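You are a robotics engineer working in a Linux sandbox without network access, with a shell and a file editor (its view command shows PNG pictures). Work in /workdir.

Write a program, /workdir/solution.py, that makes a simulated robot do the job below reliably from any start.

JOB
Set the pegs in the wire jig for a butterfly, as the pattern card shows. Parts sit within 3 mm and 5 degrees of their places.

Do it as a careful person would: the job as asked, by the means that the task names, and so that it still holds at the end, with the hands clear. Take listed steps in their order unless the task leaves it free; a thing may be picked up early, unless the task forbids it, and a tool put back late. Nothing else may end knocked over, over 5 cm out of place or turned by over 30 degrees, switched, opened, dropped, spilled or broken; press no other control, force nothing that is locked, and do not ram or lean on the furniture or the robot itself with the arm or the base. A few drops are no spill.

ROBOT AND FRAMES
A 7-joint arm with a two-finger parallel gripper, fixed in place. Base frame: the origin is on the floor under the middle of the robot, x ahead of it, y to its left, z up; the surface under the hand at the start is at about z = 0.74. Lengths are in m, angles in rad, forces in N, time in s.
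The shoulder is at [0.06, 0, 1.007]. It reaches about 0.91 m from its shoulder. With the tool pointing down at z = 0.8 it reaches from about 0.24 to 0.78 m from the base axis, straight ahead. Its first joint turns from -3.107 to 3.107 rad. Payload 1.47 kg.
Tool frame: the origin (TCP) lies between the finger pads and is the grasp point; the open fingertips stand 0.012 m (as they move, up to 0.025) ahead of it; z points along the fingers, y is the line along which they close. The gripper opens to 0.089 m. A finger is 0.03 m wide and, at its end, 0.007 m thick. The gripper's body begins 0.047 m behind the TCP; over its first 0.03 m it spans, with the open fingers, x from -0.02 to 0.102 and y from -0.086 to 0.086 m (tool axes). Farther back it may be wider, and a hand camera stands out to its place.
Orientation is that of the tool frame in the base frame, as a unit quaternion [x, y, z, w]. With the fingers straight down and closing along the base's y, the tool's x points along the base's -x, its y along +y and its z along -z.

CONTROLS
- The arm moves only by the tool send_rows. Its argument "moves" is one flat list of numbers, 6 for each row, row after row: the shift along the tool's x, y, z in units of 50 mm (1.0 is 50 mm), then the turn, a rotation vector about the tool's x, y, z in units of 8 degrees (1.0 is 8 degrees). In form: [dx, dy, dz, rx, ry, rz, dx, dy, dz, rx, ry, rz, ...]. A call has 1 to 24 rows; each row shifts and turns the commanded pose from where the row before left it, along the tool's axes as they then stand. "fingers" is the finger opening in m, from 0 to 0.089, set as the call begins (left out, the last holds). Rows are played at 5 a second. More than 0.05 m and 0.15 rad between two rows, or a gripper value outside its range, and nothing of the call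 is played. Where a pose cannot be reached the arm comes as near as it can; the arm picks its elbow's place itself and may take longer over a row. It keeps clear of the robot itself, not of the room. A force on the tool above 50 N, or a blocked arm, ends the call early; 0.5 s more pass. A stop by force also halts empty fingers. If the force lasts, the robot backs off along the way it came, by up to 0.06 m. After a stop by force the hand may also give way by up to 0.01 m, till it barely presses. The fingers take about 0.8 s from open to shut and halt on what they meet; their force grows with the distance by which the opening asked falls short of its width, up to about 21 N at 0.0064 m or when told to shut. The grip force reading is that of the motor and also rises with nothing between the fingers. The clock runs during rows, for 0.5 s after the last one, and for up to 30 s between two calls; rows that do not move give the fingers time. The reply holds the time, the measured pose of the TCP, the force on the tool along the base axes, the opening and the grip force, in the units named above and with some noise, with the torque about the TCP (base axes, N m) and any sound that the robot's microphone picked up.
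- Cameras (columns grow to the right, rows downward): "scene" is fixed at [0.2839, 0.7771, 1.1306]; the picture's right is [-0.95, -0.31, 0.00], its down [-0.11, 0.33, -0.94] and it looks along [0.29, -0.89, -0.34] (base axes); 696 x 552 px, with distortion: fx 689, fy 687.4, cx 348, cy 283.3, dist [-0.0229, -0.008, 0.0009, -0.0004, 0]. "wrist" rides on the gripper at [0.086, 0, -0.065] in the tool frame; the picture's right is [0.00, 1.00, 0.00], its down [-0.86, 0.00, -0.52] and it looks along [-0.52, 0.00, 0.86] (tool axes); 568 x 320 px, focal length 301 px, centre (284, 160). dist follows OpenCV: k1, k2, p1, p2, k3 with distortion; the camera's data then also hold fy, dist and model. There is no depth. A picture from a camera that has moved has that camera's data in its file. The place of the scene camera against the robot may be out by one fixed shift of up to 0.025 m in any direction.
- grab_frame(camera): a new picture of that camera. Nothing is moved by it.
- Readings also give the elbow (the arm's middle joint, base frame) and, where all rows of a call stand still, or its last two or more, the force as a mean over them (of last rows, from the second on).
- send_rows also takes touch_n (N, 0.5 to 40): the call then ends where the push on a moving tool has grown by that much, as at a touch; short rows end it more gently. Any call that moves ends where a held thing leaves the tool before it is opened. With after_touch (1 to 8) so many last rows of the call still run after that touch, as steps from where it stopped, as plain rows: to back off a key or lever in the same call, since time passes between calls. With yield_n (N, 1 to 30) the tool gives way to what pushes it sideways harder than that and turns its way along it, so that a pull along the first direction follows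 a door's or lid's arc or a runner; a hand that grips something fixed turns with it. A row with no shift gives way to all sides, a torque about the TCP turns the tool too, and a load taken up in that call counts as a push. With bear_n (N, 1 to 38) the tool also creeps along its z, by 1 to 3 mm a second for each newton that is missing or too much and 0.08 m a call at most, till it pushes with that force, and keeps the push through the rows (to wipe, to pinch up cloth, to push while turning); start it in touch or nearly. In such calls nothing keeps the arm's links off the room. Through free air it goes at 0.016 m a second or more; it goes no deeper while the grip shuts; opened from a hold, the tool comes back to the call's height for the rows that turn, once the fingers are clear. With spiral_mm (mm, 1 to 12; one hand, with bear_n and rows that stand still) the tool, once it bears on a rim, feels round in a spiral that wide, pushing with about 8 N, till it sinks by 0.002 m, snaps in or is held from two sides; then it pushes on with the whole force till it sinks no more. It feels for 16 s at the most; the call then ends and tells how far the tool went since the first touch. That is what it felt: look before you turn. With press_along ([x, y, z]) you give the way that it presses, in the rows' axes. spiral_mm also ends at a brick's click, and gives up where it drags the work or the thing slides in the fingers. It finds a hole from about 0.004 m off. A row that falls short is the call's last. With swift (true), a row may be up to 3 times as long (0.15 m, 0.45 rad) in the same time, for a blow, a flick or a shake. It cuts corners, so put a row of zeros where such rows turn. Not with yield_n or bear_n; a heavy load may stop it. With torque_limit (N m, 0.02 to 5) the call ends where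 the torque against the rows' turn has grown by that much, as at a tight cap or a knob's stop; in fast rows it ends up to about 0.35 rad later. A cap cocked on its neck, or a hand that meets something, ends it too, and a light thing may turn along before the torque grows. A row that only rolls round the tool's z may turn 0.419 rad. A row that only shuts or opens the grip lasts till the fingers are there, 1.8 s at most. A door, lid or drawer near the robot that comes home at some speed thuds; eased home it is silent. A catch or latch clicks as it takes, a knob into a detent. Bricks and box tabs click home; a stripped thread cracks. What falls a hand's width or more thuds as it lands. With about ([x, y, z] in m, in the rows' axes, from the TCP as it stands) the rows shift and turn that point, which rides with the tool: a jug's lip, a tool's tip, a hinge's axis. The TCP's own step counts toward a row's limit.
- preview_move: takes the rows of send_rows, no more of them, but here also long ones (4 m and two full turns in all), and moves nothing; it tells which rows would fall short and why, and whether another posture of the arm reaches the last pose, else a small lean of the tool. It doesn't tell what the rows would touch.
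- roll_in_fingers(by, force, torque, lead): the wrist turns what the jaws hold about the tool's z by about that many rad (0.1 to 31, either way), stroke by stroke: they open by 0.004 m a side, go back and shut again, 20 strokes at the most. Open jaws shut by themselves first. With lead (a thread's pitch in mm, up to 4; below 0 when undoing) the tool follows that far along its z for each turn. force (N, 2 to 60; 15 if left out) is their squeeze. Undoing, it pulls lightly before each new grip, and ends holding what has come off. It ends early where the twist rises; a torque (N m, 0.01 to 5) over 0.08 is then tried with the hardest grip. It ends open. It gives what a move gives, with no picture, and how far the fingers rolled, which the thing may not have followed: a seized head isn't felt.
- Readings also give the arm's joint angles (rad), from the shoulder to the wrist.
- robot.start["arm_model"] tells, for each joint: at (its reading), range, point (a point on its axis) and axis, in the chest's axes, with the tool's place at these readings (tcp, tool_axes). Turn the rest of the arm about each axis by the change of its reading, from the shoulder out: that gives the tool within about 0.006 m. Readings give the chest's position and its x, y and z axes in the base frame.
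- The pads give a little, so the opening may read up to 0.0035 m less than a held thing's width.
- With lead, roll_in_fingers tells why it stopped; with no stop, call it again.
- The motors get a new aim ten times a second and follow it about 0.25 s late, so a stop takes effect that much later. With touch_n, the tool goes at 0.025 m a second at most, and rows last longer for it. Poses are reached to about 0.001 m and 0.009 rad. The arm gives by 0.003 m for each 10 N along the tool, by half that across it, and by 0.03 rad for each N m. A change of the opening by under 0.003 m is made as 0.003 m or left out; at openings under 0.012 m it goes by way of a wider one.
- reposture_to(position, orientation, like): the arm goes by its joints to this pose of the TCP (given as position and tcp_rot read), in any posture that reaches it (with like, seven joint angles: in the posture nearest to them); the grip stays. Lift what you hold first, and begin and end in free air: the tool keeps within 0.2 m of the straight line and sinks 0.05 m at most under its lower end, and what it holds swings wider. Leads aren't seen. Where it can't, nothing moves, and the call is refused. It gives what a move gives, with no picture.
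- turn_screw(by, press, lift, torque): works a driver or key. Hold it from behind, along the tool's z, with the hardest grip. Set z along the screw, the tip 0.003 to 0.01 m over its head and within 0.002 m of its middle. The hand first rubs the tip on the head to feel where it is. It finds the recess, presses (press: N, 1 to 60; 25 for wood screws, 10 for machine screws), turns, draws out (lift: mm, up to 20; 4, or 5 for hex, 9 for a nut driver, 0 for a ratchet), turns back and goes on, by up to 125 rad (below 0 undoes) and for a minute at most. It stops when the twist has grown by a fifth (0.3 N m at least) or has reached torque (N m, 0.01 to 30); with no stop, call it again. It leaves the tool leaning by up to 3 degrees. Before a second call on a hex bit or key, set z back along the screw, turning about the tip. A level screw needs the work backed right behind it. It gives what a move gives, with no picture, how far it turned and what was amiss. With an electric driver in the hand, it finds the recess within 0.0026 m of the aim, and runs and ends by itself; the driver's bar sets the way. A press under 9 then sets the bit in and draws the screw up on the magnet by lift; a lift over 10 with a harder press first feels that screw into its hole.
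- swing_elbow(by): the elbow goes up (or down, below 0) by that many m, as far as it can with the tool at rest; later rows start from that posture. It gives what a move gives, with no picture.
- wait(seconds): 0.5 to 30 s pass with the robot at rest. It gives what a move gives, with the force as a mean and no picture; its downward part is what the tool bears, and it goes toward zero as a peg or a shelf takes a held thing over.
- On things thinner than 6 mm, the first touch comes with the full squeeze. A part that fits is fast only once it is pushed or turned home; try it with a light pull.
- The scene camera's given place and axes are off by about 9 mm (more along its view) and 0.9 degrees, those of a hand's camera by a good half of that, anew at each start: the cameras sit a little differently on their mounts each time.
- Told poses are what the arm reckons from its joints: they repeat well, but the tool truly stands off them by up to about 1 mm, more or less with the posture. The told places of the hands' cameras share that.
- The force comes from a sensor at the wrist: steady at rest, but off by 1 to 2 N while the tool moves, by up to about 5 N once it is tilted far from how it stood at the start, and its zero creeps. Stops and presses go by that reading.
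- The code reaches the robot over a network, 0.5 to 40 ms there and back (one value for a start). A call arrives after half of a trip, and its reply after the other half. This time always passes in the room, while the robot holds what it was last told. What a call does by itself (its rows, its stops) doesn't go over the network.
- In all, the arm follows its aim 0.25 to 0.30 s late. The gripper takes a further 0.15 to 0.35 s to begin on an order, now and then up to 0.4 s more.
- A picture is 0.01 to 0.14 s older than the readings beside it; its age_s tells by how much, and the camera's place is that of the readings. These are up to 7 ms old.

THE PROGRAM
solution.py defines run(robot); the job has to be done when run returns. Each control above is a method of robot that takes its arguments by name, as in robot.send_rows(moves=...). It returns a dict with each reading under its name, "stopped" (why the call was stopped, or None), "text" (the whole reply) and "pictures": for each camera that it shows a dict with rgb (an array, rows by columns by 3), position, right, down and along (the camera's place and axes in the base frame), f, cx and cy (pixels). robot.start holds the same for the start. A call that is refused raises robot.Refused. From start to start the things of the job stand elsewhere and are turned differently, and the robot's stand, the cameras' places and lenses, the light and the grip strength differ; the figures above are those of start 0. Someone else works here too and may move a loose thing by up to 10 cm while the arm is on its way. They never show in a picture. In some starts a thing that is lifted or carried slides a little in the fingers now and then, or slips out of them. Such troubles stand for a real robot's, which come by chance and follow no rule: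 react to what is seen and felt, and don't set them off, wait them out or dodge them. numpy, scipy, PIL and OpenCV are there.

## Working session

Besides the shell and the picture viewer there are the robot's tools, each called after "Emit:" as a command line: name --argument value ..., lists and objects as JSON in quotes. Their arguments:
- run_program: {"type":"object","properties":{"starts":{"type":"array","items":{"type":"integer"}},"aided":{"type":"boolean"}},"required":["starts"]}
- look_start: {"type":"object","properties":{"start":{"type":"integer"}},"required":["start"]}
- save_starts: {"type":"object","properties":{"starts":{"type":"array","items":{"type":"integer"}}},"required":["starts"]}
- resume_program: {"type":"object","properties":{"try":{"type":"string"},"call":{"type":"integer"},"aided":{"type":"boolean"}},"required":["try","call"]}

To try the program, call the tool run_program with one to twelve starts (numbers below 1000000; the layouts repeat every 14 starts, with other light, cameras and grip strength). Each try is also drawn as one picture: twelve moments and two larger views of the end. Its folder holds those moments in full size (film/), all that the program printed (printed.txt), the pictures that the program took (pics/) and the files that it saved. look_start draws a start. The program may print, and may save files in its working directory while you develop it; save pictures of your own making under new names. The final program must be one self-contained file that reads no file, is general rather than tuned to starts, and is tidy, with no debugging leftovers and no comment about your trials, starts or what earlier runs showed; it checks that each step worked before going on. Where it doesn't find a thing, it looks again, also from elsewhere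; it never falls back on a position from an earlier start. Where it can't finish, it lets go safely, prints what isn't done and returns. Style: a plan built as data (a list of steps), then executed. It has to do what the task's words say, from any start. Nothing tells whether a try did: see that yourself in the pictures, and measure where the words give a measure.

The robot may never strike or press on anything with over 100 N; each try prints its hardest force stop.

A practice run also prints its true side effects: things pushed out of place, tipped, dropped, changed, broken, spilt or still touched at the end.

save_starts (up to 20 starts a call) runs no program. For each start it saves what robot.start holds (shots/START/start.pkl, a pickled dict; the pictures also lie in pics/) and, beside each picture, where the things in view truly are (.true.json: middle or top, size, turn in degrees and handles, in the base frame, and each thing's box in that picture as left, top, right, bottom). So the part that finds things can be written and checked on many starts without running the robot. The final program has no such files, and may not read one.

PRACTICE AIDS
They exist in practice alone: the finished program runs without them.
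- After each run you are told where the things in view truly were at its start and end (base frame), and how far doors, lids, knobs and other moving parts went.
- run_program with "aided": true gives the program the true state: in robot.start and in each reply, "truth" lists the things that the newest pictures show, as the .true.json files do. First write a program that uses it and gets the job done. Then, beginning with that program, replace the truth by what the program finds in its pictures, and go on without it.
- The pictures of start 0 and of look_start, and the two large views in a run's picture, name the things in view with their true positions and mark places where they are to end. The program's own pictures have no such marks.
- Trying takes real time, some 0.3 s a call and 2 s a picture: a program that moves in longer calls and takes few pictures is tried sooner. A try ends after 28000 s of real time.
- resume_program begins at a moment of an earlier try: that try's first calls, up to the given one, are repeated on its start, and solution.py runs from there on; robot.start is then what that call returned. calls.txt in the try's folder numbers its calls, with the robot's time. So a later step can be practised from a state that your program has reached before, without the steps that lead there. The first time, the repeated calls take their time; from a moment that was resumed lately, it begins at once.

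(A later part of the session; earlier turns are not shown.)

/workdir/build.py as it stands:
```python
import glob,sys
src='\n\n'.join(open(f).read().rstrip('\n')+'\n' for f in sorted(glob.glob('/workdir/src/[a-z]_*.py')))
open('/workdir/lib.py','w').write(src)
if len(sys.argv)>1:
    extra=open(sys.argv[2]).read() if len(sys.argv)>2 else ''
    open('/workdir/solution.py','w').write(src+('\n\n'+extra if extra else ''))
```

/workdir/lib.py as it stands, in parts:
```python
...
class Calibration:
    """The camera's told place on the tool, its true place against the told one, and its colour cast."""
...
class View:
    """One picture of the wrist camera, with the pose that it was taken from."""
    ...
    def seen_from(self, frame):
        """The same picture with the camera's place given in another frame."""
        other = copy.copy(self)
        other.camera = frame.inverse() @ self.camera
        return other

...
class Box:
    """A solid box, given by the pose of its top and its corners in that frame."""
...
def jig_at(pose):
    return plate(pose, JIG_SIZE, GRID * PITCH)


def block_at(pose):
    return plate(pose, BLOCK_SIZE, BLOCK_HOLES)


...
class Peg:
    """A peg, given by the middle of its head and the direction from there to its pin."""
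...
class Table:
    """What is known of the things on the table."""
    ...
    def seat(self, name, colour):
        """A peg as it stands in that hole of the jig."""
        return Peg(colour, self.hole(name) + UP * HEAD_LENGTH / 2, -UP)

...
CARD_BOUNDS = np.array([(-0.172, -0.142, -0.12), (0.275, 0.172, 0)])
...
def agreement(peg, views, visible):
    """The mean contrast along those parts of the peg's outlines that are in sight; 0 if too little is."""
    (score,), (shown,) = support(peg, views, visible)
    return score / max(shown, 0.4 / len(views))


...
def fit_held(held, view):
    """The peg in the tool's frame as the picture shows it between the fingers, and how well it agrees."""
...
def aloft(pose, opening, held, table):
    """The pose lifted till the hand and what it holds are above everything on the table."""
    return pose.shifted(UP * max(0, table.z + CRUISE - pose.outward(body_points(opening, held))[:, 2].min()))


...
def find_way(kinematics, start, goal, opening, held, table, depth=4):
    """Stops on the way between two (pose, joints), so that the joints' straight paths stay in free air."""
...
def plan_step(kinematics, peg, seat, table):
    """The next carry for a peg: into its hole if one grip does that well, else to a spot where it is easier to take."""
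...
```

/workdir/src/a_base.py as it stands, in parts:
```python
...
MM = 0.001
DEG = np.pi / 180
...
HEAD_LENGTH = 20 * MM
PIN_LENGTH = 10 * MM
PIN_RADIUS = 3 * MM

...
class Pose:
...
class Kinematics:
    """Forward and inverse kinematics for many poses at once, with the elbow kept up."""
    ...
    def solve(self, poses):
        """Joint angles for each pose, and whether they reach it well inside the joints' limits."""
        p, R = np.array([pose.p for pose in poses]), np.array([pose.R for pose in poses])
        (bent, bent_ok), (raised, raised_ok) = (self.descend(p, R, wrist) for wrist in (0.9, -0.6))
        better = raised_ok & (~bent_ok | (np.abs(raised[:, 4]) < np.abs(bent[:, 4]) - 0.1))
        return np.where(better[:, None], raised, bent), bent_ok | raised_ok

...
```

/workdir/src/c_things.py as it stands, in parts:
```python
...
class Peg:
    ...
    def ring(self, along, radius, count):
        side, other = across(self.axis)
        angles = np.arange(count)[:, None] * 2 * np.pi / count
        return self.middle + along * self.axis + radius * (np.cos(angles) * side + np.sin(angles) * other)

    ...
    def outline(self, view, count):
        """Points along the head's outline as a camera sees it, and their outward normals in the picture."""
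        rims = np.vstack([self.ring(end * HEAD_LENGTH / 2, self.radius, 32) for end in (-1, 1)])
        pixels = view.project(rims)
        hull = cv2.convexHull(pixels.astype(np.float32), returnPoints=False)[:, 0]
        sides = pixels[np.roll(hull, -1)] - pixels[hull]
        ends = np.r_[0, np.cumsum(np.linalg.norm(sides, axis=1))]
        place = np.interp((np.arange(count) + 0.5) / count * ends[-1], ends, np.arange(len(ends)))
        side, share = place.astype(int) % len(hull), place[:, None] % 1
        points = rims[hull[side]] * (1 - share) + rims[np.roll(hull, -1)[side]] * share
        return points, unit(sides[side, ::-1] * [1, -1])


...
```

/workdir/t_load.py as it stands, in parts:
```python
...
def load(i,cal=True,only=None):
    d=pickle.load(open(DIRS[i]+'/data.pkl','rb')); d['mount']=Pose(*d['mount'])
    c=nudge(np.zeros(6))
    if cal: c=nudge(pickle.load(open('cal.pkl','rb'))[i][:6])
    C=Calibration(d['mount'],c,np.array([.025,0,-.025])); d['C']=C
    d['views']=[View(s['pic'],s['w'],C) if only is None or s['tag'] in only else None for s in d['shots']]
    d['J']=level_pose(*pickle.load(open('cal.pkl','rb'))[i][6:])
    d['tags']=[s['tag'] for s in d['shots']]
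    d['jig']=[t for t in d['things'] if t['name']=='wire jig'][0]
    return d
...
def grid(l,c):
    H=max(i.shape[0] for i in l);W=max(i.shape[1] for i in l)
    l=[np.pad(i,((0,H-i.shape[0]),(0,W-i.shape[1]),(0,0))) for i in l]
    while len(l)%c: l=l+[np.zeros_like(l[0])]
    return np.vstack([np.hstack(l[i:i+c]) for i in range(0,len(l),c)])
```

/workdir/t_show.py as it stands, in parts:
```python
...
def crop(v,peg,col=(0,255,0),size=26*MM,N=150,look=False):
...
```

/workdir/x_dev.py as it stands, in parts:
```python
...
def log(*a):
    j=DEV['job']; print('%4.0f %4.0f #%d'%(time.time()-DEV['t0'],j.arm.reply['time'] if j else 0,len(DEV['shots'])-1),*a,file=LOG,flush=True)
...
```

```bash
cd /workdir; d=$(ls -d runs/* | tail -1); cut -c1-330 $d/log.txt | head -130
```

```text
  19   27 #9 cal [-4.4 -0.8  2.3] [-0.2 -0.1 -0.3] cast [ 4.2  0.1 -4.3] jig [576.1  12.5 755.3] [0.575, 0.012, 0.748]
 121  148 #39 survey seated 0 blocks 2 loose ['yellow [658. 236. 758.] t38', 'yellow [ 614. -395.  758.] t36', 'blue [ 627. -158.  759.] t0', 'blue [546. 358. 759.] t0', 'red [650. 351. 759.] t0', 'red [ 515. -274.  747.] t90', 'red [ 664. -275.  759.] t0', 'black [ 520. -241.  759.] t0', 'black [662. 175. 759.] t0', 'black [514
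 131  175 #41 inspect red [650. 351. 759.] t0 moved [-0.3  0.3 -0.2] err [ 0.8  0.9 -1. ] tilt 0/0
 131  175 #41   plan c0.5 x0.0 y0.0 z21.5 g0.0 -> red [567.  78. 768.] t0 lean 0>0
 138  188 #42   picked x0.1 y0.0 z21.5 g0.1 w 0.016
 140  190 #43   held x-0.3 y-0.0 z22.0 g-2.2 s0.91 err [ 1.5  0.7 -2. ] tilt 2/1 | before err [ 0.9  0.6 -1.6] tilt 0/1
 142  195 #43   lowered [0.5 0.3 5.1] [ 0.8 -0.8 -0.3] True
 149  203 #43   SPIRAL [-0.0011, -0.0005, -0.0003] stopped in row 2: it sank and bears again, or is held from two sides; 
 152  207 #44   done E1 err [ 1.6  0.7 -0.6] tilt 0/0
 159  218 #46 inspect blue [545. 358. 759.] t0 moved [-0.7  0.2 -0. ] err [ 0.2  1.  -1. ] tilt 0/0
 160  218 #46   plan c0.6 x-4.0 y0.0 z21.4 g0.0 -> blue [613.  62. 767.] t0 lean 0>0
 162  222 #47 TROUBLE the blue peg has moved
 270  343 #77 survey seated 1 blocks 2 loose ['yellow [658. 236. 758.] t38', 'yellow [ 614. -395.  758.] t36', 'blue [ 627. -158.  759.] t0', 'blue [489. 365. 752.] t90', 'red [ 515. -274.  747.] t90', 'red [ 664. -276.  759.] t0', 'black [ 519. -241.  759.] t0', 'black [662. 175. 759.] t0', 'black [514. 314. 759.] t0', 'black [
 283  374 #79 inspect blue [ 626. -157.  759.] t0 moved [-0.2  0.3  0.2] err [ 1.4  0.5 -0.7] tilt 0/0
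 283  374 #79   plan c0.4 x0.0 y0.0 z21.4 g0.0 -> blue [614.  62. 767.] t0 lean 0>0
 288  384 #80   picked x0.4 y0.0 z21.3 g-0.1 w 0.0247
 290  385 #81   held x-0.3 y-0.0 z21.7 g-0.2 s0.91 err [ 0.9  0.8 -1.2] tilt 0/0 | before err [ 0.9  1.4 -0.8] tilt 0/0
 293  390 #81   lowered [-0.4 -0.1  7.6] [-0.3 -0.8 -0.4] True
 298  396 #81   SPIRAL [-0.0013, -0.0008, 0.0002] stopped in row 2: it sank and bears again, or is held from two sides; 
 301  400 #82   done C2 err [ 1.2  0.6 -0.7] tilt 0/0
 305  406 #84 inspect red [ 664. -275.  759.] t0 moved [-0.1  0.4 -0.3] err [ 1.3  0.8 -0.9] tilt 0/0
 306  406 #84   plan c0.5 x0.0 y0.0 z21.5 g0.0 -> red [660.  47. 767.] t0 lean 0>0
 314  423 #85   picked x-0.3 y-0.0 z21.5 g-0.1 w 0.016
 316  425 #86   held x-0.3 y-0.1 z21.9 g-1.9 s0.87 err [ 0.9  0.6 -2.1] tilt 2/0 | before err [ 0.7  0.5 -1.7] tilt 0/0
 320  431 #86   lowered [0.2 0.3 0. ] [ 0.2 -0.9  0.1] True
 323  435 #87   done A3 err [ 0.8  0.5 -0.8] tilt 0/0
 327  441 #89 inspect red [617. 180. 767.] t0 moved [-0.1 -0.5 -0.6] err [ 1.1  0.1 -1.3] tilt 0/0
 328  441 #89   plan c0.5 x-2.0 y0.0 z23.5 g0.0 -> red [486.  22. 767.] t0 lean 0>0
 336  457 #90   picked x-2.6 y0.0 z23.0 g-0.2 w 0.016
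 338  459 #91   held x-2.6 y-0.0 z23.5 g-2.1 s0.96 err [ 1.  -0.7 -2.6] tilt 2/0 | before err [ 1.  -0.5 -2.1] tilt 0/0
 340  463 #91   lowered [-0.  -0.1  7.7] [-0.1 -1.6 -0.3] True
 345  469 #91   SPIRAL [-0.001, -0.0003, -0.0091] stopped in row 2: it sank and bears again, or is held from two sides; 
 348  473 #92   done J3 err [ 0.6  0.1 -0.4] tilt 0/0
 353  480 #94 inspect black [662. 175. 759.] t0 moved [-0.3  0.2 -0.1] err [ 1.2  0.8 -1.4] tilt 0/0
 353  480 #94   plan c0.6 x-4.0 y0.0 z21.4 g0.0 -> black [598.  16. 768.] t0 lean 0>0
 359  491 #95   picked x-3.9 y-0.0 z21.6 g0.2 w 0.0106
 361  493 #96   held x-6.9 y0.1 z22.6 g-10.6 s0.69 err [-2.   0.1 -2.4] tilt 11/0 | before err [ 2.   0.2 -1.5] tilt 0/0
 364  498 #96   lowered [1.1 0.5 7.7] [-0.1 -1.   0. ] True
 380  515 #96   SPIRAL [0.0008, 0.001, 0.0] None
 382  516 #97   held x-6.7 y0.1 z22.3 g-7.7 s0.75 err [-0.9 -0.1 -2.8] tilt 3/11 | before err [-1.3 -0.1 -3.1] tilt 0/11
 385  521 #97   lowered [-1.7 -0.6  7.9] [ 0.1 -0.8  0.4] True
 391  527 #97   SPIRAL [-0.0027, 0.0006, -0.0093] stopped in row 2: it sank and bears again, or is held from two sides; 
 394  532 #98   done D4 err [ 0.9  0.7 -0.8] tilt 0/0
 400  542 #100 inspect black [514. 313. 759.] t1 moved [ 0.2 -0.1  0.1] err [ 1.3  0.5 -1.1] tilt 1/0
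 400  542 #100   plan c0.5 x-4.0 y0.0 z21.4 g0.0 -> black [554.  10. 767.] t0 lean 1>0
 407  556 #101   picked x-4.3 y-0.0 z21.9 g-0.0 w 0.0106
 410  558 #102   held x-5.2 y0.0 z23.1 g-10.7 s0.87 err [ 1.9 -1.1 -2.2] tilt 11/0 | before err [ 1.   0.4 -1.1] tilt 0/0
 413  564 #102   lowered [ 0.2 -0.5  7.6] [ 0.3 -1.   0.1] True
 422  573 #102   SPIRAL [-0.0007, -0.0005, -0.01] stopped in row 2: it sank and bears again, or is held from two sides; 
 425  577 #103   done F4 err [ 1.2  0.4 -0.6] tilt 0/0
 431  586 #105 TROUBLE a black peg isn't where it was
 477  639 #119 survey seated 6 blocks 2 loose ['yellow [658. 236. 758.] t38', 'yellow [ 614. -395.  758.] t36', 'blue [489. 365. 752.] t90', 'red [ 515. -274.  747.] t90', 'black [ 520. -241.  759.] t0', 'black [514. 223. 744.] t90', 'black [ 520. -311.  759.] t0', 'black [ 515. -354.  745.] t90']
 485  659 #121 inspect black [ 520. -311.  759.] t0 moved [-0.3  0.2  0.7] err [ 1.6  0.2 -0.6] tilt 0/0
 487  659 #121   plan c1.2 x-8.0 y0.0 z20.4 g-15.0 -> black [673. -41. 768.] t0 lean 15>15
 493  672 #122   picked x-8.3 y-0.0 z20.3 g-15.0 w 0.0106
 495  674 #123   held x-10.4 y-0.1 z23.6 g-15.6 s0.68 err [ 2.6  1.2 -4.7] tilt 1/1 | before err [ 1.4  0.6 -1. ] tilt 0/1
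 498  678 #123   lowered [0.5 0.3 5.3] [0.6 0.4 0.7] True
 501  681 #123   SPIRAL [0.0001, 0.0003, -0.0084] stopped in row 2: it sank and bears again, or is held from two sides; 
 504  686 #124   done A7 err [ 1.1  0.2 -0.9] tilt 0/0
 508  692 #126 inspect black [ 519. -241.  759.] t0 moved [-0.2 -0.   0.3] err [ 1.3  0.2 -0.9] tilt 0/0
 510  692 #126   plan c1.1 x-8.0 y0.0 z20.4 g-15.0 -> black [607. -50. 767.] t0 lean 15>15
 515  704 #127   picked x-8.4 y-0.0 z20.2 g-15.1 w 0.0106
 517  705 #128   held x-7.3 y-0.1 z20.3 g-18.1 s0.78 err [-0.1 -0.2 -1. ] tilt 3/0 | before err [ 0.5  0.3 -1.2] tilt 0/0
 521  711 #128   lowered [0.5 0.2 8.2] [ 0.4 -0.3  0.3] True
 524  714 #128   SPIRAL [-0.0006, 0.0002, -0.0081] stopped in row 2: it sank and bears again, or is held from two sides; 
 527  719 #129   done D7 err [ 0.8 -0.2 -0.7] tilt 0/0
 531  725 #131 inspect yellow [ 613. -395.  757.] t40 moved [-0.4 -0.2 -0.4] err [ 0.2  0.5 -1.6] tilt 40/37
 532  725 #131   plan c3.4 x12.0 y0.0 z24.8 g45.0 -> yellow [644.  -0. 767.] t0 lean 5>45
 538  737 #132   picked x11.9 y-0.0 z24.8 g44.8 w 0.0357
 541  741 #133   held x12.1 y-0.1 z23.1 g44.7 s0.97 err [ 1.6  2.3 -0.8] tilt 0/3 | before err [ 0.9  1.1 -1.9] tilt 0/3
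 544  747 #133   lowered [-0.5 -0.2 10.2] [ 0.5 -0.6  0.6] True
 549  751 #133   SPIRAL [0.0006, 0.0011, -0.0091] stopped in row 2: it sank and bears again, or is held from two sides; 
 552  755 #134   done B5 err [ 1.7  0.4 -0.8] tilt 0/0
 556  761 #136 inspect yellow [658. 235. 758.] t39 moved [-0.4 -0.3 -0.1] err [ 0.7  0.3 -0.7] tilt 39/39
 559  761 #136   plan c1.8 x8.0 y0.0 z21.8 g30.0 -> yellow [514. -18. 767.] t0 lean 9>30
 565  774 #137   picked x7.8 y0.0 z21.6 g29.9 w 0.0357
 567  777 #138   held x7.3 y-0.0 z21.8 g30.5 s0.97 err [ 0.2  0.2 -1. ] tilt 1/1 | before err [-0.2  0.4 -1.1] tilt 0/1
 570  782 #138   lowered [-0.4 -0.4  7.7] [ 0.4 -1.   0. ] True
 590  800 #138   SPIRAL [-0.002, -0.0005, -0.0001] None
 593  805 #139   done H5 err [ 1.7  0.6 -0.7] tilt 0/0
 599  814 #141 inspect blue [489. 365. 752.] t90 moved [-0.4  0.   0. ] err [ 0.6  0.3 -0.9] tilt 90/90
 600  814 #141   plan c0.2 x0.0 y0.0 z17.4 g-90.0 -> blue [406. 293. 752.] t90 lean 0>0
 606  827 #142   picked x-0.1 y0.0 z17.2 g-89.9 w 0.0247
 608  830 #143   held x-2.8 y0.1 z17.9 g-88.5 s1.00 err [ 0.6  1.7 -1.7] tilt 88/90 | before err [ 0.2 -1.1 -0.9] tilt 90/90
 611  835 #143   lowered [ 0.   0.2 -0.6] [ 0.4 -0.5  0.7] True
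 616  844 #145 inspect blue [400. 292. 752.] t90 moved [-6.3 -0.6  1.1] err [ 0.7 -0.1 -0.7] tilt 90/90
 619  844 #145   plan c4.1 x0.0 y0.0 z26.4 g30.0 -> blue [526.  50. 767.] t0 lean 60>30
 627  865 #146   picked x-1.2 y0.0 z26.7 g30.1 w 0.0243
 673  927 #160 survey seated 10 blocks 2 loose ['blue [408. 292. 752.] t90', 'red [ 515. -274.  747.] t90', 'black [514. 223. 745.] t90', 'black [ 515. -354.  745.] t90']
 681  946 #162 inspect blue [408. 292. 752.] t90 moved [-0.5  0.   0. ] err [ 1.5  0.2 -0.1] tilt 90/90
 683  946 #162   plan c4.1 x-2.0 y0.0 z26.4 g30.0 -> blue [526.  50. 768.] t0 lean 60>30
 691  964 #163   picked x-2.4 y-0.0 z26.6 g30.1 w 0.0243
 748 1026 #177 survey seated 10 blocks 2 loose ['blue [408. 292. 752.] t90', 'red [ 515. -274.  747.] t90', 'black [514. 223. 745.] t90', 'black [ 515. -354.  745.] t90']
 759 1044 #179 inspect blue [407. 292. 752.] t90 moved [-0.9 -0.2  0.1] err [1.1 0.4 0.1] tilt 90/90
 762 1044 #179   plan c4.1 x0.0 y0.0 z26.4 g30.0 -> blue [526.  50. 767.] t0 lean 60>30
 774 1063 #180   picked x-0.3 y0.0 z26.6 g29.9 w 0.0243
 833 1125 #194 survey seated 10 blocks 2 loose ['blue [408. 292. 752.] t90', 'red [ 514. -274.  747.] t90', 'black [514. 223. 745.] t90', 'black [ 515. -354.  745.] t90']
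 844 1143 #196 inspect blue [407. 292. 752.] t90 moved [-0.6 -0.1  0.4] err [ 1.4 -0.1  0.2] tilt 90/90
 846 1143 #196   plan c4.1 x0.0 y0.0 z26.4 g30.0 -> blue [526.  50. 767.] t0 lean 60>30
 858 1162 #197   picked x-0.4 y0.0 z26.8 g29.8 w 0.0243
 926 1224 #211 survey seated 10 blocks 2 loose ['blue [408. 292. 752.] t90', 'red [ 515. -274.  747.] t90', 'black [514. 223. 745.] t90', 'black [ 515. -354.  745.] t90']
 939 1241 #213 inspect blue [408. 292. 752.] t90 moved [-0.5 -0.2  0.2] err [0.8 0.5 0.1] tilt 90/90
 942 1241 #213   plan c4.1 x0.0 y0.0 z26.4 g30.0 -> blue [526.  50. 767.] t0 lean 60>30
 959 1261 #214   picked x-0.5 y0.0 z26.6 g29.7 w 0.0243
1033 1323 #228 survey seated 10 blocks 2 loose ['blue [408. 292. 752.] t90', 'red [ 514. -274.  747.] t90', 'black [514. 223. 745.] t90', 'black [ 515. -354.  745.] t90']
1045 1343 #230 inspect blue [407. 291. 752.] t90 moved [-0.5 -0.3  0.1] err [1.2 0.4 0.1] tilt 90/90
1048 1343 #230   plan c4.1 x0.0 y0.0 z26.4 g30.0 -> blue [526.  50. 767.] t0 lean 60>30
1060 1363 #231   picked x-0.4 y-0.0 z26.4 g29.9 w 0.0243
1114 1425 #245 survey seated 10 blocks 2 loose ['blue [407. 292. 752.] t90', 'red [ 515. -274.  747.] t90', 'black [514. 223. 745.] t90', 'black [ 515. -354.  745.] t90']
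1123 1444 #247 inspect blue [407. 292. 752.] t90 moved [-0.5 -0.1  0.2] err [0.8 0.  0.1] tilt 90/90
1126 1444 #247   plan c4.1 x0.0 y0.0 z26.4 g30.0 -> blue [526.  50. 767.] t0 lean 60>30
1135 1464 #248   picked x-0.8 y0.0 z26.3 g29.9 w 0.0243
1193 1530 #262 survey seated 10 blocks 2 loose ['blue [408. 292. 752.] t90', 'red [ 515. -274.  748.] t90', 'black [514. 223. 745.] t90', 'black [ 515. -354.  745.] t90']
1205 1550 #264 inspect blue [407. 292. 752.] t90 moved [-0.5 -0.1 -0. ] err [ 1.1  0.8 -0.1] tilt 90/90
1208 1550 #264   plan c4.1 x-2.0 y0.0 z26.4 g30.0 -> blue [526.  50. 768.] t0 lean 60>30
1218 1569 #265   picked x-2.2 y-0.0 z26.2 g30.0 w 0.0243
1280 1631 #279 survey seated 10 blocks 2 loose ['blue [408. 292. 752.] t90', 'red [ 515. -274.  747.] t90', 'black [514. 223. 745.] t90', 'black [ 515. -354.  745.] t90']
1295 1651 #281 inspect blue [407. 292. 752.] t90 moved [-0.5 -0.2  0.3] err [1.  0.4 0.2] tilt 90/90
1298 1651 #281   plan c4.1 x0.0 y0.0 z26.4 g30.0 -> blue [526.  50. 768.] t0 lean 60>30
1313 1671 #282   picked x-0.4 y0.0 z26.7 g29.9 w 0.0247
1313 1671 #282 end 10
```

```bash
cd /workdir
cat > r_load.py <<'E'
from t_load import *
from t_show import crop
class Run:
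    def __init__(s,name):
        s.dir=glob.glob(f'runs/{name}')[0]; s.d=pickle.load(open(s.dir+'/data.pkl','rb')); s.files=sorted(glob.glob(s.dir+'/pics/*_wrist.png'),key=lambda f:int(os.path.basename(f).split('_')[0]))[1:]
        s.C=Calibration(Pose(*s.d['mount']),Pose(*s.d['corr']),s.d['cast']); s.events=s.d['events']; s.shots=s.d['shots']
        assert len(s.files)==len(s.shots),(len(s.files),len(s.shots))
    def view(s,k):
        sh=s.shots[k]; return View(dict(sh['pic'],rgb=cv2.imread(s.files[k])[:,:,::-1]),sh['w'],s.C)
    def table(s,e):
        t=e['table']; return Table(t['middle'],t['z'],jig_at(Pose(*t['jig'])),Box(Pose(*t['card']),*CARD_BOUNDS),[block_at(Pose(*b)) for b in t['blocks']],[Peg(**p) for p in t['loose']],dict(t['seated']))
    def ev(s,kind): return [e for e in s.events if e['kind']==kind]
    def true(s,k,peg):
        c=peg.middle+5*MM*peg.axis; T=[t for t in s.shots[k]['truth'] if t['name']==peg.colour+' jig peg']
        return min(T,key=lambda t:np.linalg.norm(c-t['centre'])) if T else None
    def sheet(s,ks,cols=3,scale=.7,out='v/a.png'):
        ims=[]
        for k in ks:
            im=cv2.resize(cv2.imread(s.files[k]),None,fx=scale,fy=scale,interpolation=cv2.INTER_AREA); cv2.putText(im,str(k),(2,14),0,.5,(0,0,255),1); ims.append(im)
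        cv2.imwrite(out,grid(ims,cols))
E
python3 - <<'E'
from r_load import *
r=Run('011*'); r.sheet([46,47,104,105,12,14,15,16,17,18,19,20,21,22,23],3,.75)
for e in r.ev('survey')[:2]: print([(p['colour'][:3],(p['middle']*1000).round().tolist()) for p in e['table']['loose']])
E
```

```text
[('yel', [658.0, 236.0, 758.0]), ('yel', [614.0, -395.0, 758.0]), ('blu', [627.0, -158.0, 759.0]), ('blu', [546.0, 358.0, 759.0]), ('red', [650.0, 351.0, 759.0]), ('red', [515.0, -274.0, 747.0]), ('red', [664.0, -275.0, 759.0]), ('bla', [520.0, -241.0, 759.0]), ('bla', [662.0, 175.0, 759.0]), ('bla', [514.0, 314.0, 759.0]), ('bla', [514.0, 223.0, 745.0]), ('bla', [520.0, -311.0, 759.0]), ('bla', [515.0, -354.0, 744.0]), ('red', [617.0, 181.0, 768.0])]
[('yel', [658.0, 236.0, 758.0]), ('yel', [614.0, -395.0, 758.0]), ('blu', [627.0, -158.0, 759.0]), ('blu', [489.0, 365.0, 752.0]), ('red', [515.0, -274.0, 747.0]), ('red', [664.0, -276.0, 759.0]), ('bla', [519.0, -241.0, 759.0]), ('bla', [662.0, 175.0, 759.0]), ('bla', [514.0, 314.0, 759.0]), ('bla', [514.0, 223.0, 745.0]), ('bla', [520.0, -311.0, 759.0]), ('bla', [515.0, -354.0, 745.0]), ('red', [617.0, 181.0, 767.0])]
```

View /workdir/v/a.png

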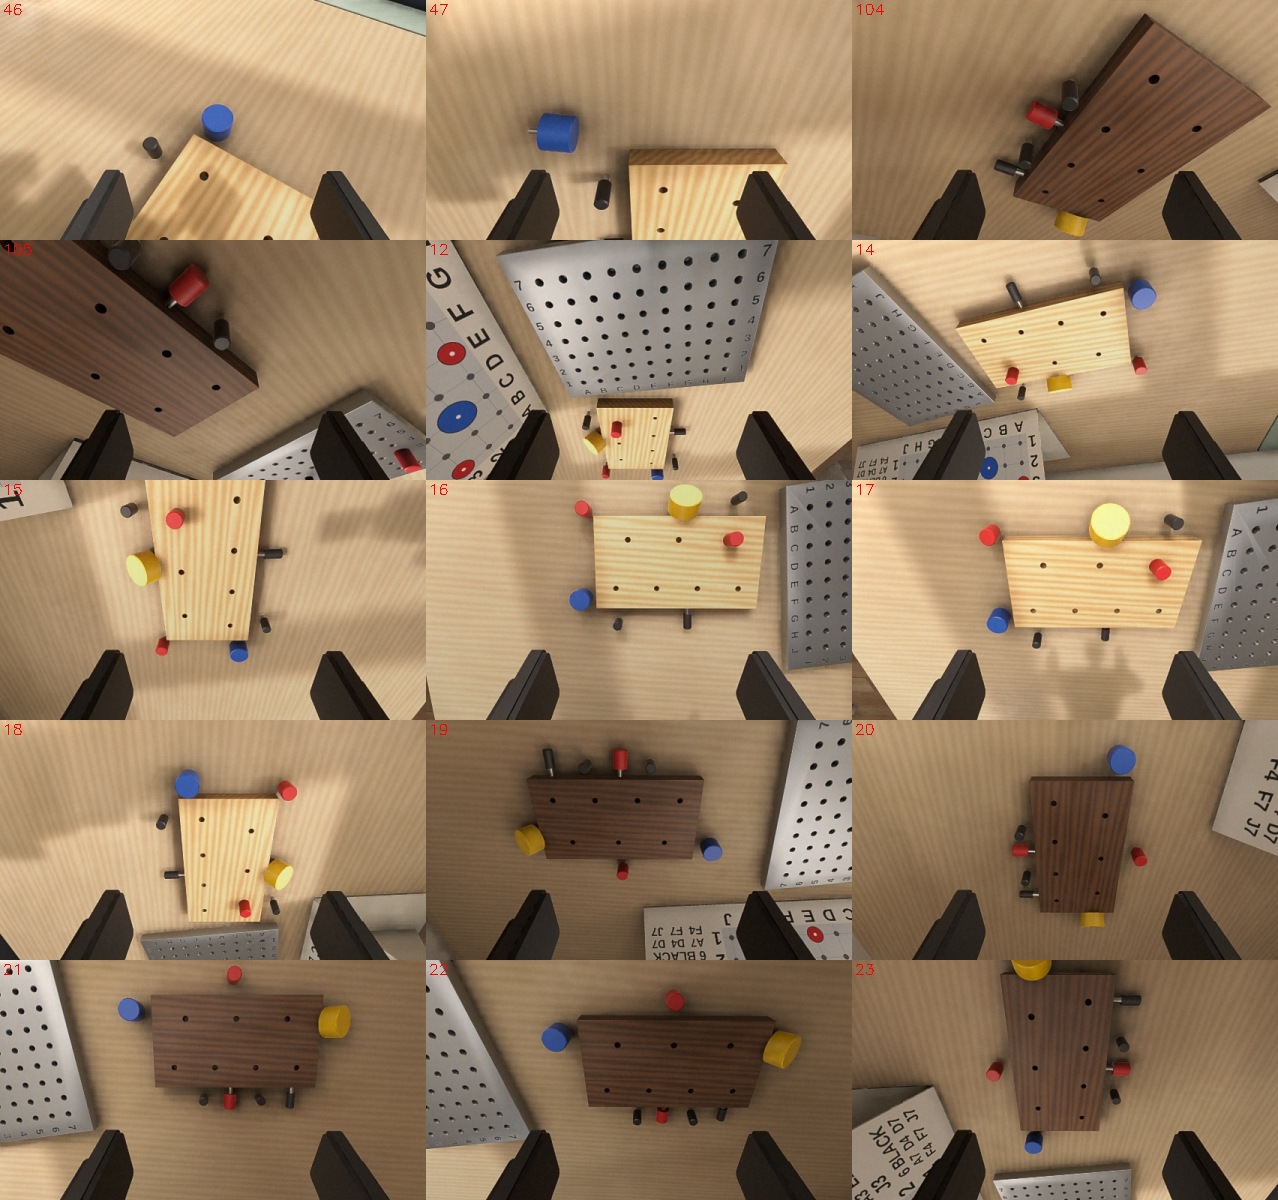

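```bash
cd /workdir; awk '$2>855 && $2<880' runs/011_start0/calls.txt | tr '\n' ';'; python3 - <<'E'
from r_load import *
r=Run('011*'); K=Kinematics(r.d['start']); ims=[]
for e in r.ev('held')[:13]:
    v=r.view(e['shot']); h=Peg(**e['held']); f,s=fit_held(h,v); vt=v.seen_from(v.tool)
    a=crop(vt,h,(0,255,0),24*MM,220); b=crop(vt,f,(0,0,255),24*MM,220,True); ims+=[a,b]
cv2.imwrite('v/a.png',grid(ims,8))
e=r.ev('inspect')[12]; print(e['shot']); tb=r.table(e); p=min(tb.loose,key=lambda p:np.linalg.norm(p.middle-e['peg']['middle']))
c=plan_step(K,p,tb.seat('G2','blue'),tb); A=aloft(c.pick,.025,c.held,tb); B=aloft(c.place,.025,c.held,tb); q=K.solve([A,B])[0]; print(q)
for P,qq in find_way(K,(A,q[0]),(B,q[1]),.025,c.held,tb): print(P.p,qq)
E
```

```text
455 855.3 s grab_frame;456 857.2 s send_rows;457 858.0 s send_rows;458 861.1 s send_rows;459 861.9 s send_rows;460 863.7 s send_rows;461 864.8 s send_rows;462 865.6 s send_rows;463 866.4 s reposture_to;464 869.8 s send_rows;465 871.3 s send_rows;466 872.3 s send_rows;467 874.2 s send_rows;468 875.0 s send_rows;469 876.1 s send_rows;470 879.0 s reposture_to;471 879.3 s grab_frame;145
[[ 0.07  0.59 -0.    2.51 -1.35 -1.04  0.04]
 [ 0.25  0.08 -0.    2.43 -0.95  0.56 -1.31]]
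[0.46 0.16 0.85] [ 0.49 -0.08 -0.    2.69  0.91  0.09 -2.37]
[0.49 0.11 0.86] [ 0.25 -0.05  0.    2.55  0.06  0.38 -2.03]
[0.52 0.06 0.84] [ 0.25  0.08 -0.    2.43 -0.95  0.56 -1.31]
```

View /workdir/v/a.png

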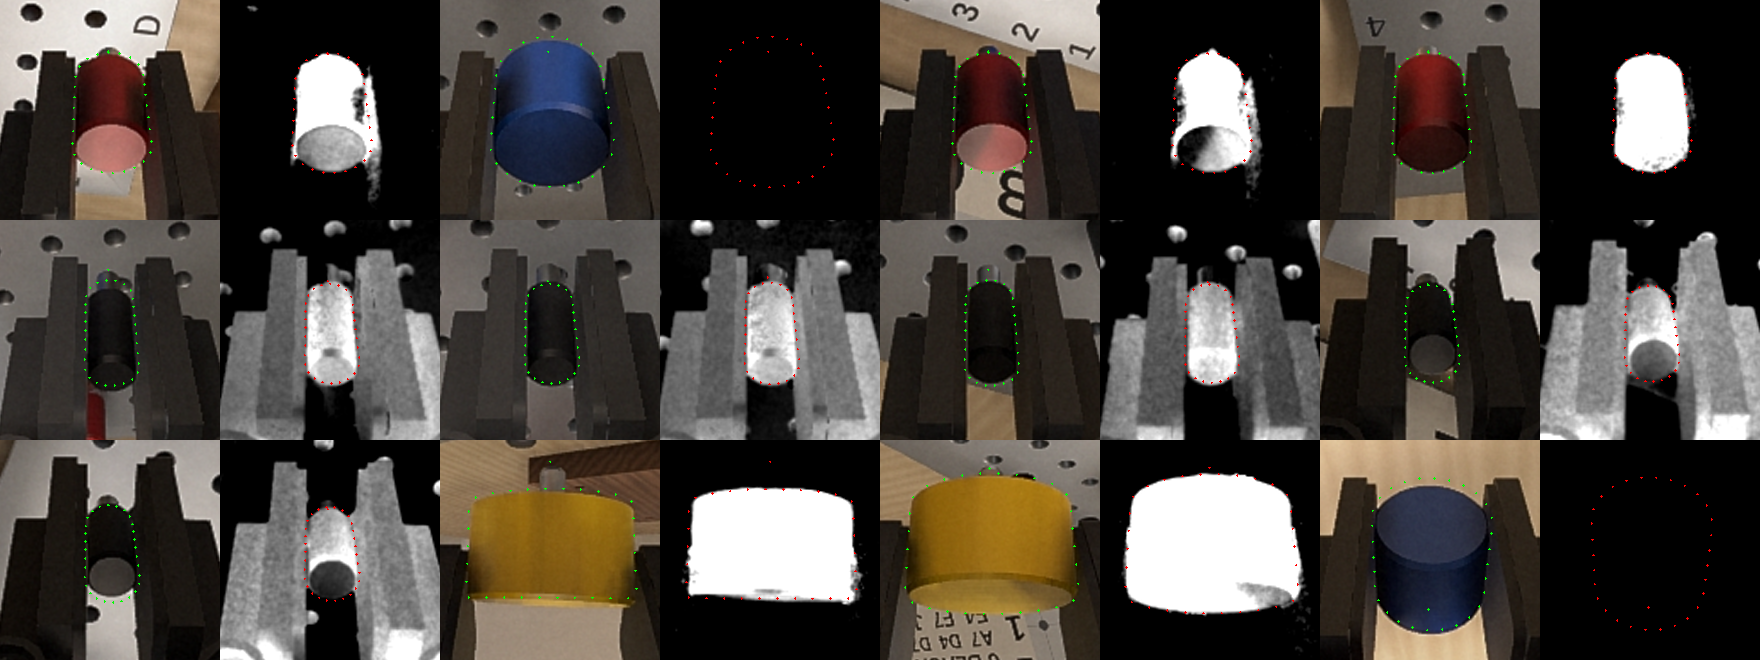

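```bash
cd /workdir; python3 - <<'E'
s=open('/workdir/src/c_things.py').read()
s=s.replace('''        rims = np.vstack([self.ring(end * HEAD_LENGTH / 2, self.radius, 32) for end in (-1, 1)])
''','''        rims = np.vstack([self.ring(end * (HEAD_LENGTH / 2 - back), self.radius - CHAMFER + back, 32)
                          for end in (-1, 1) for back in (0, CHAMFER)])
''')
open('/workdir/src/c_things.py','w').write(s)
s=open('/workdir/src/a_base.py').read()
s=s.replace("PIN_LENGTH = 10 * MM\n","CHAMFER = 1 * MM\nPIN_LENGTH = 10 * MM\n")
open('/workdir/src/a_base.py','w').write(s)
E
cat > t_held.py <<'E'
from r_load import *
import sys
r=Run(sys.argv[1]); E=r.ev('held')[:13]; V=[r.view(e['shot']) for e in E]
for ch in (0.5,1,1.5):
  lib.CHAMFER=ch*MM; out=[]
  for e,v in zip(E,V):
    h=Peg(**e['held']); f,s=fit_held(h,v); vt=v.seen_from(v.tool)
    out.append('%s %.1f %.1f g%.0f s%.2f/%.2f'%(h.colour[:3],*((f.middle-h.middle)[[0,2]]*1000),(np.arctan2(f.axis[0],f.axis[2])-np.arctan2(h.axis[0],h.axis[2]))/DEG,s,agreement(h,[vt],beside_fingers)))
  print(ch,' | '.join(out))
v=V[1].seen_from(V[1].tool); lib.CHAMFER=1*MM
cv2.imwrite('v/a.png',grid([crop(V[k].seen_from(V[k].tool),Peg(**E[k]['held']),(0,255,0),z*MM,400) for k,z in((1,20),(3,17),(6,17),(10,26))],4))
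E
python3 t_held.py '011*'
```

```text
0.5 red -0.2 0.1 g-1 s0.91/0.91 | blu -0.3 0.0 g-1 s0.92/0.91 | red 0.1 0.2 g-1 s0.86/0.83 | red 0.1 0.2 g-0 s0.96/0.98 | bla -1.7 -0.4 g-6 s0.68/0.22 | bla 0.3 -0.4 g4 s0.74/0.82 | bla 0.5 -0.1 g-6 s0.79/0.70 | bla -0.5 1.8 g-0 s0.69/0.66 | bla 0.6 0.3 g-1 s0.87/0.86 | yel 0.3 -1.7 g-0 s0.97/0.81 | yel -0.2 0.1 g0 s0.98/0.98 | blu -2.3 0.3 g1 s1.00/0.81
1 red -0.0 -0.2 g0 s0.91/0.91 | blu 0.1 -0.4 g-1 s0.89/0.92 | red 0.2 -0.1 g0 s0.82/0.82 | red 0.4 -0.2 g1 s0.96/0.97 | bla -0.1 -1.9 g-5 s0.68/0.30 | bla 0.1 -0.5 g5 s0.73/0.72 | bla 0.6 -0.3 g-4 s0.79/0.70 | bla 1.1 0.3 g0 s0.69/0.64 | bla 0.7 0.2 g0 s0.87/0.87 | yel 0.4 -1.6 g-0 s0.97/0.81 | yel -0.0 0.0 g-1 s0.98/0.98 | blu -1.4 -0.3 g1 s1.00/0.92
1.5 red 0.1 -0.4 g1 s0.92/0.92 | blu 0.3 -0.7 g-1 s0.89/0.91 | red 1.6 -1.6 g8 s0.83/0.73 | red 0.6 -0.4 g2 s0.97/0.97 | bla -3.3 0.9 g3 s0.64/0.34 | bla 0.8 -2.0 g2 s0.52/0.46 | bla 0.6 -0.4 g-4 s0.79/0.70 | bla 1.2 0.2 g1 s0.69/0.59 | bla 0.7 0.0 g2 s0.87/0.86 | yel 0.8 -1.6 g1 s0.97/0.81 | yel 0.2 -0.1 g-1 s0.97/0.97 | blu -0.0 -1.6 g1 s1.00/0.80
```

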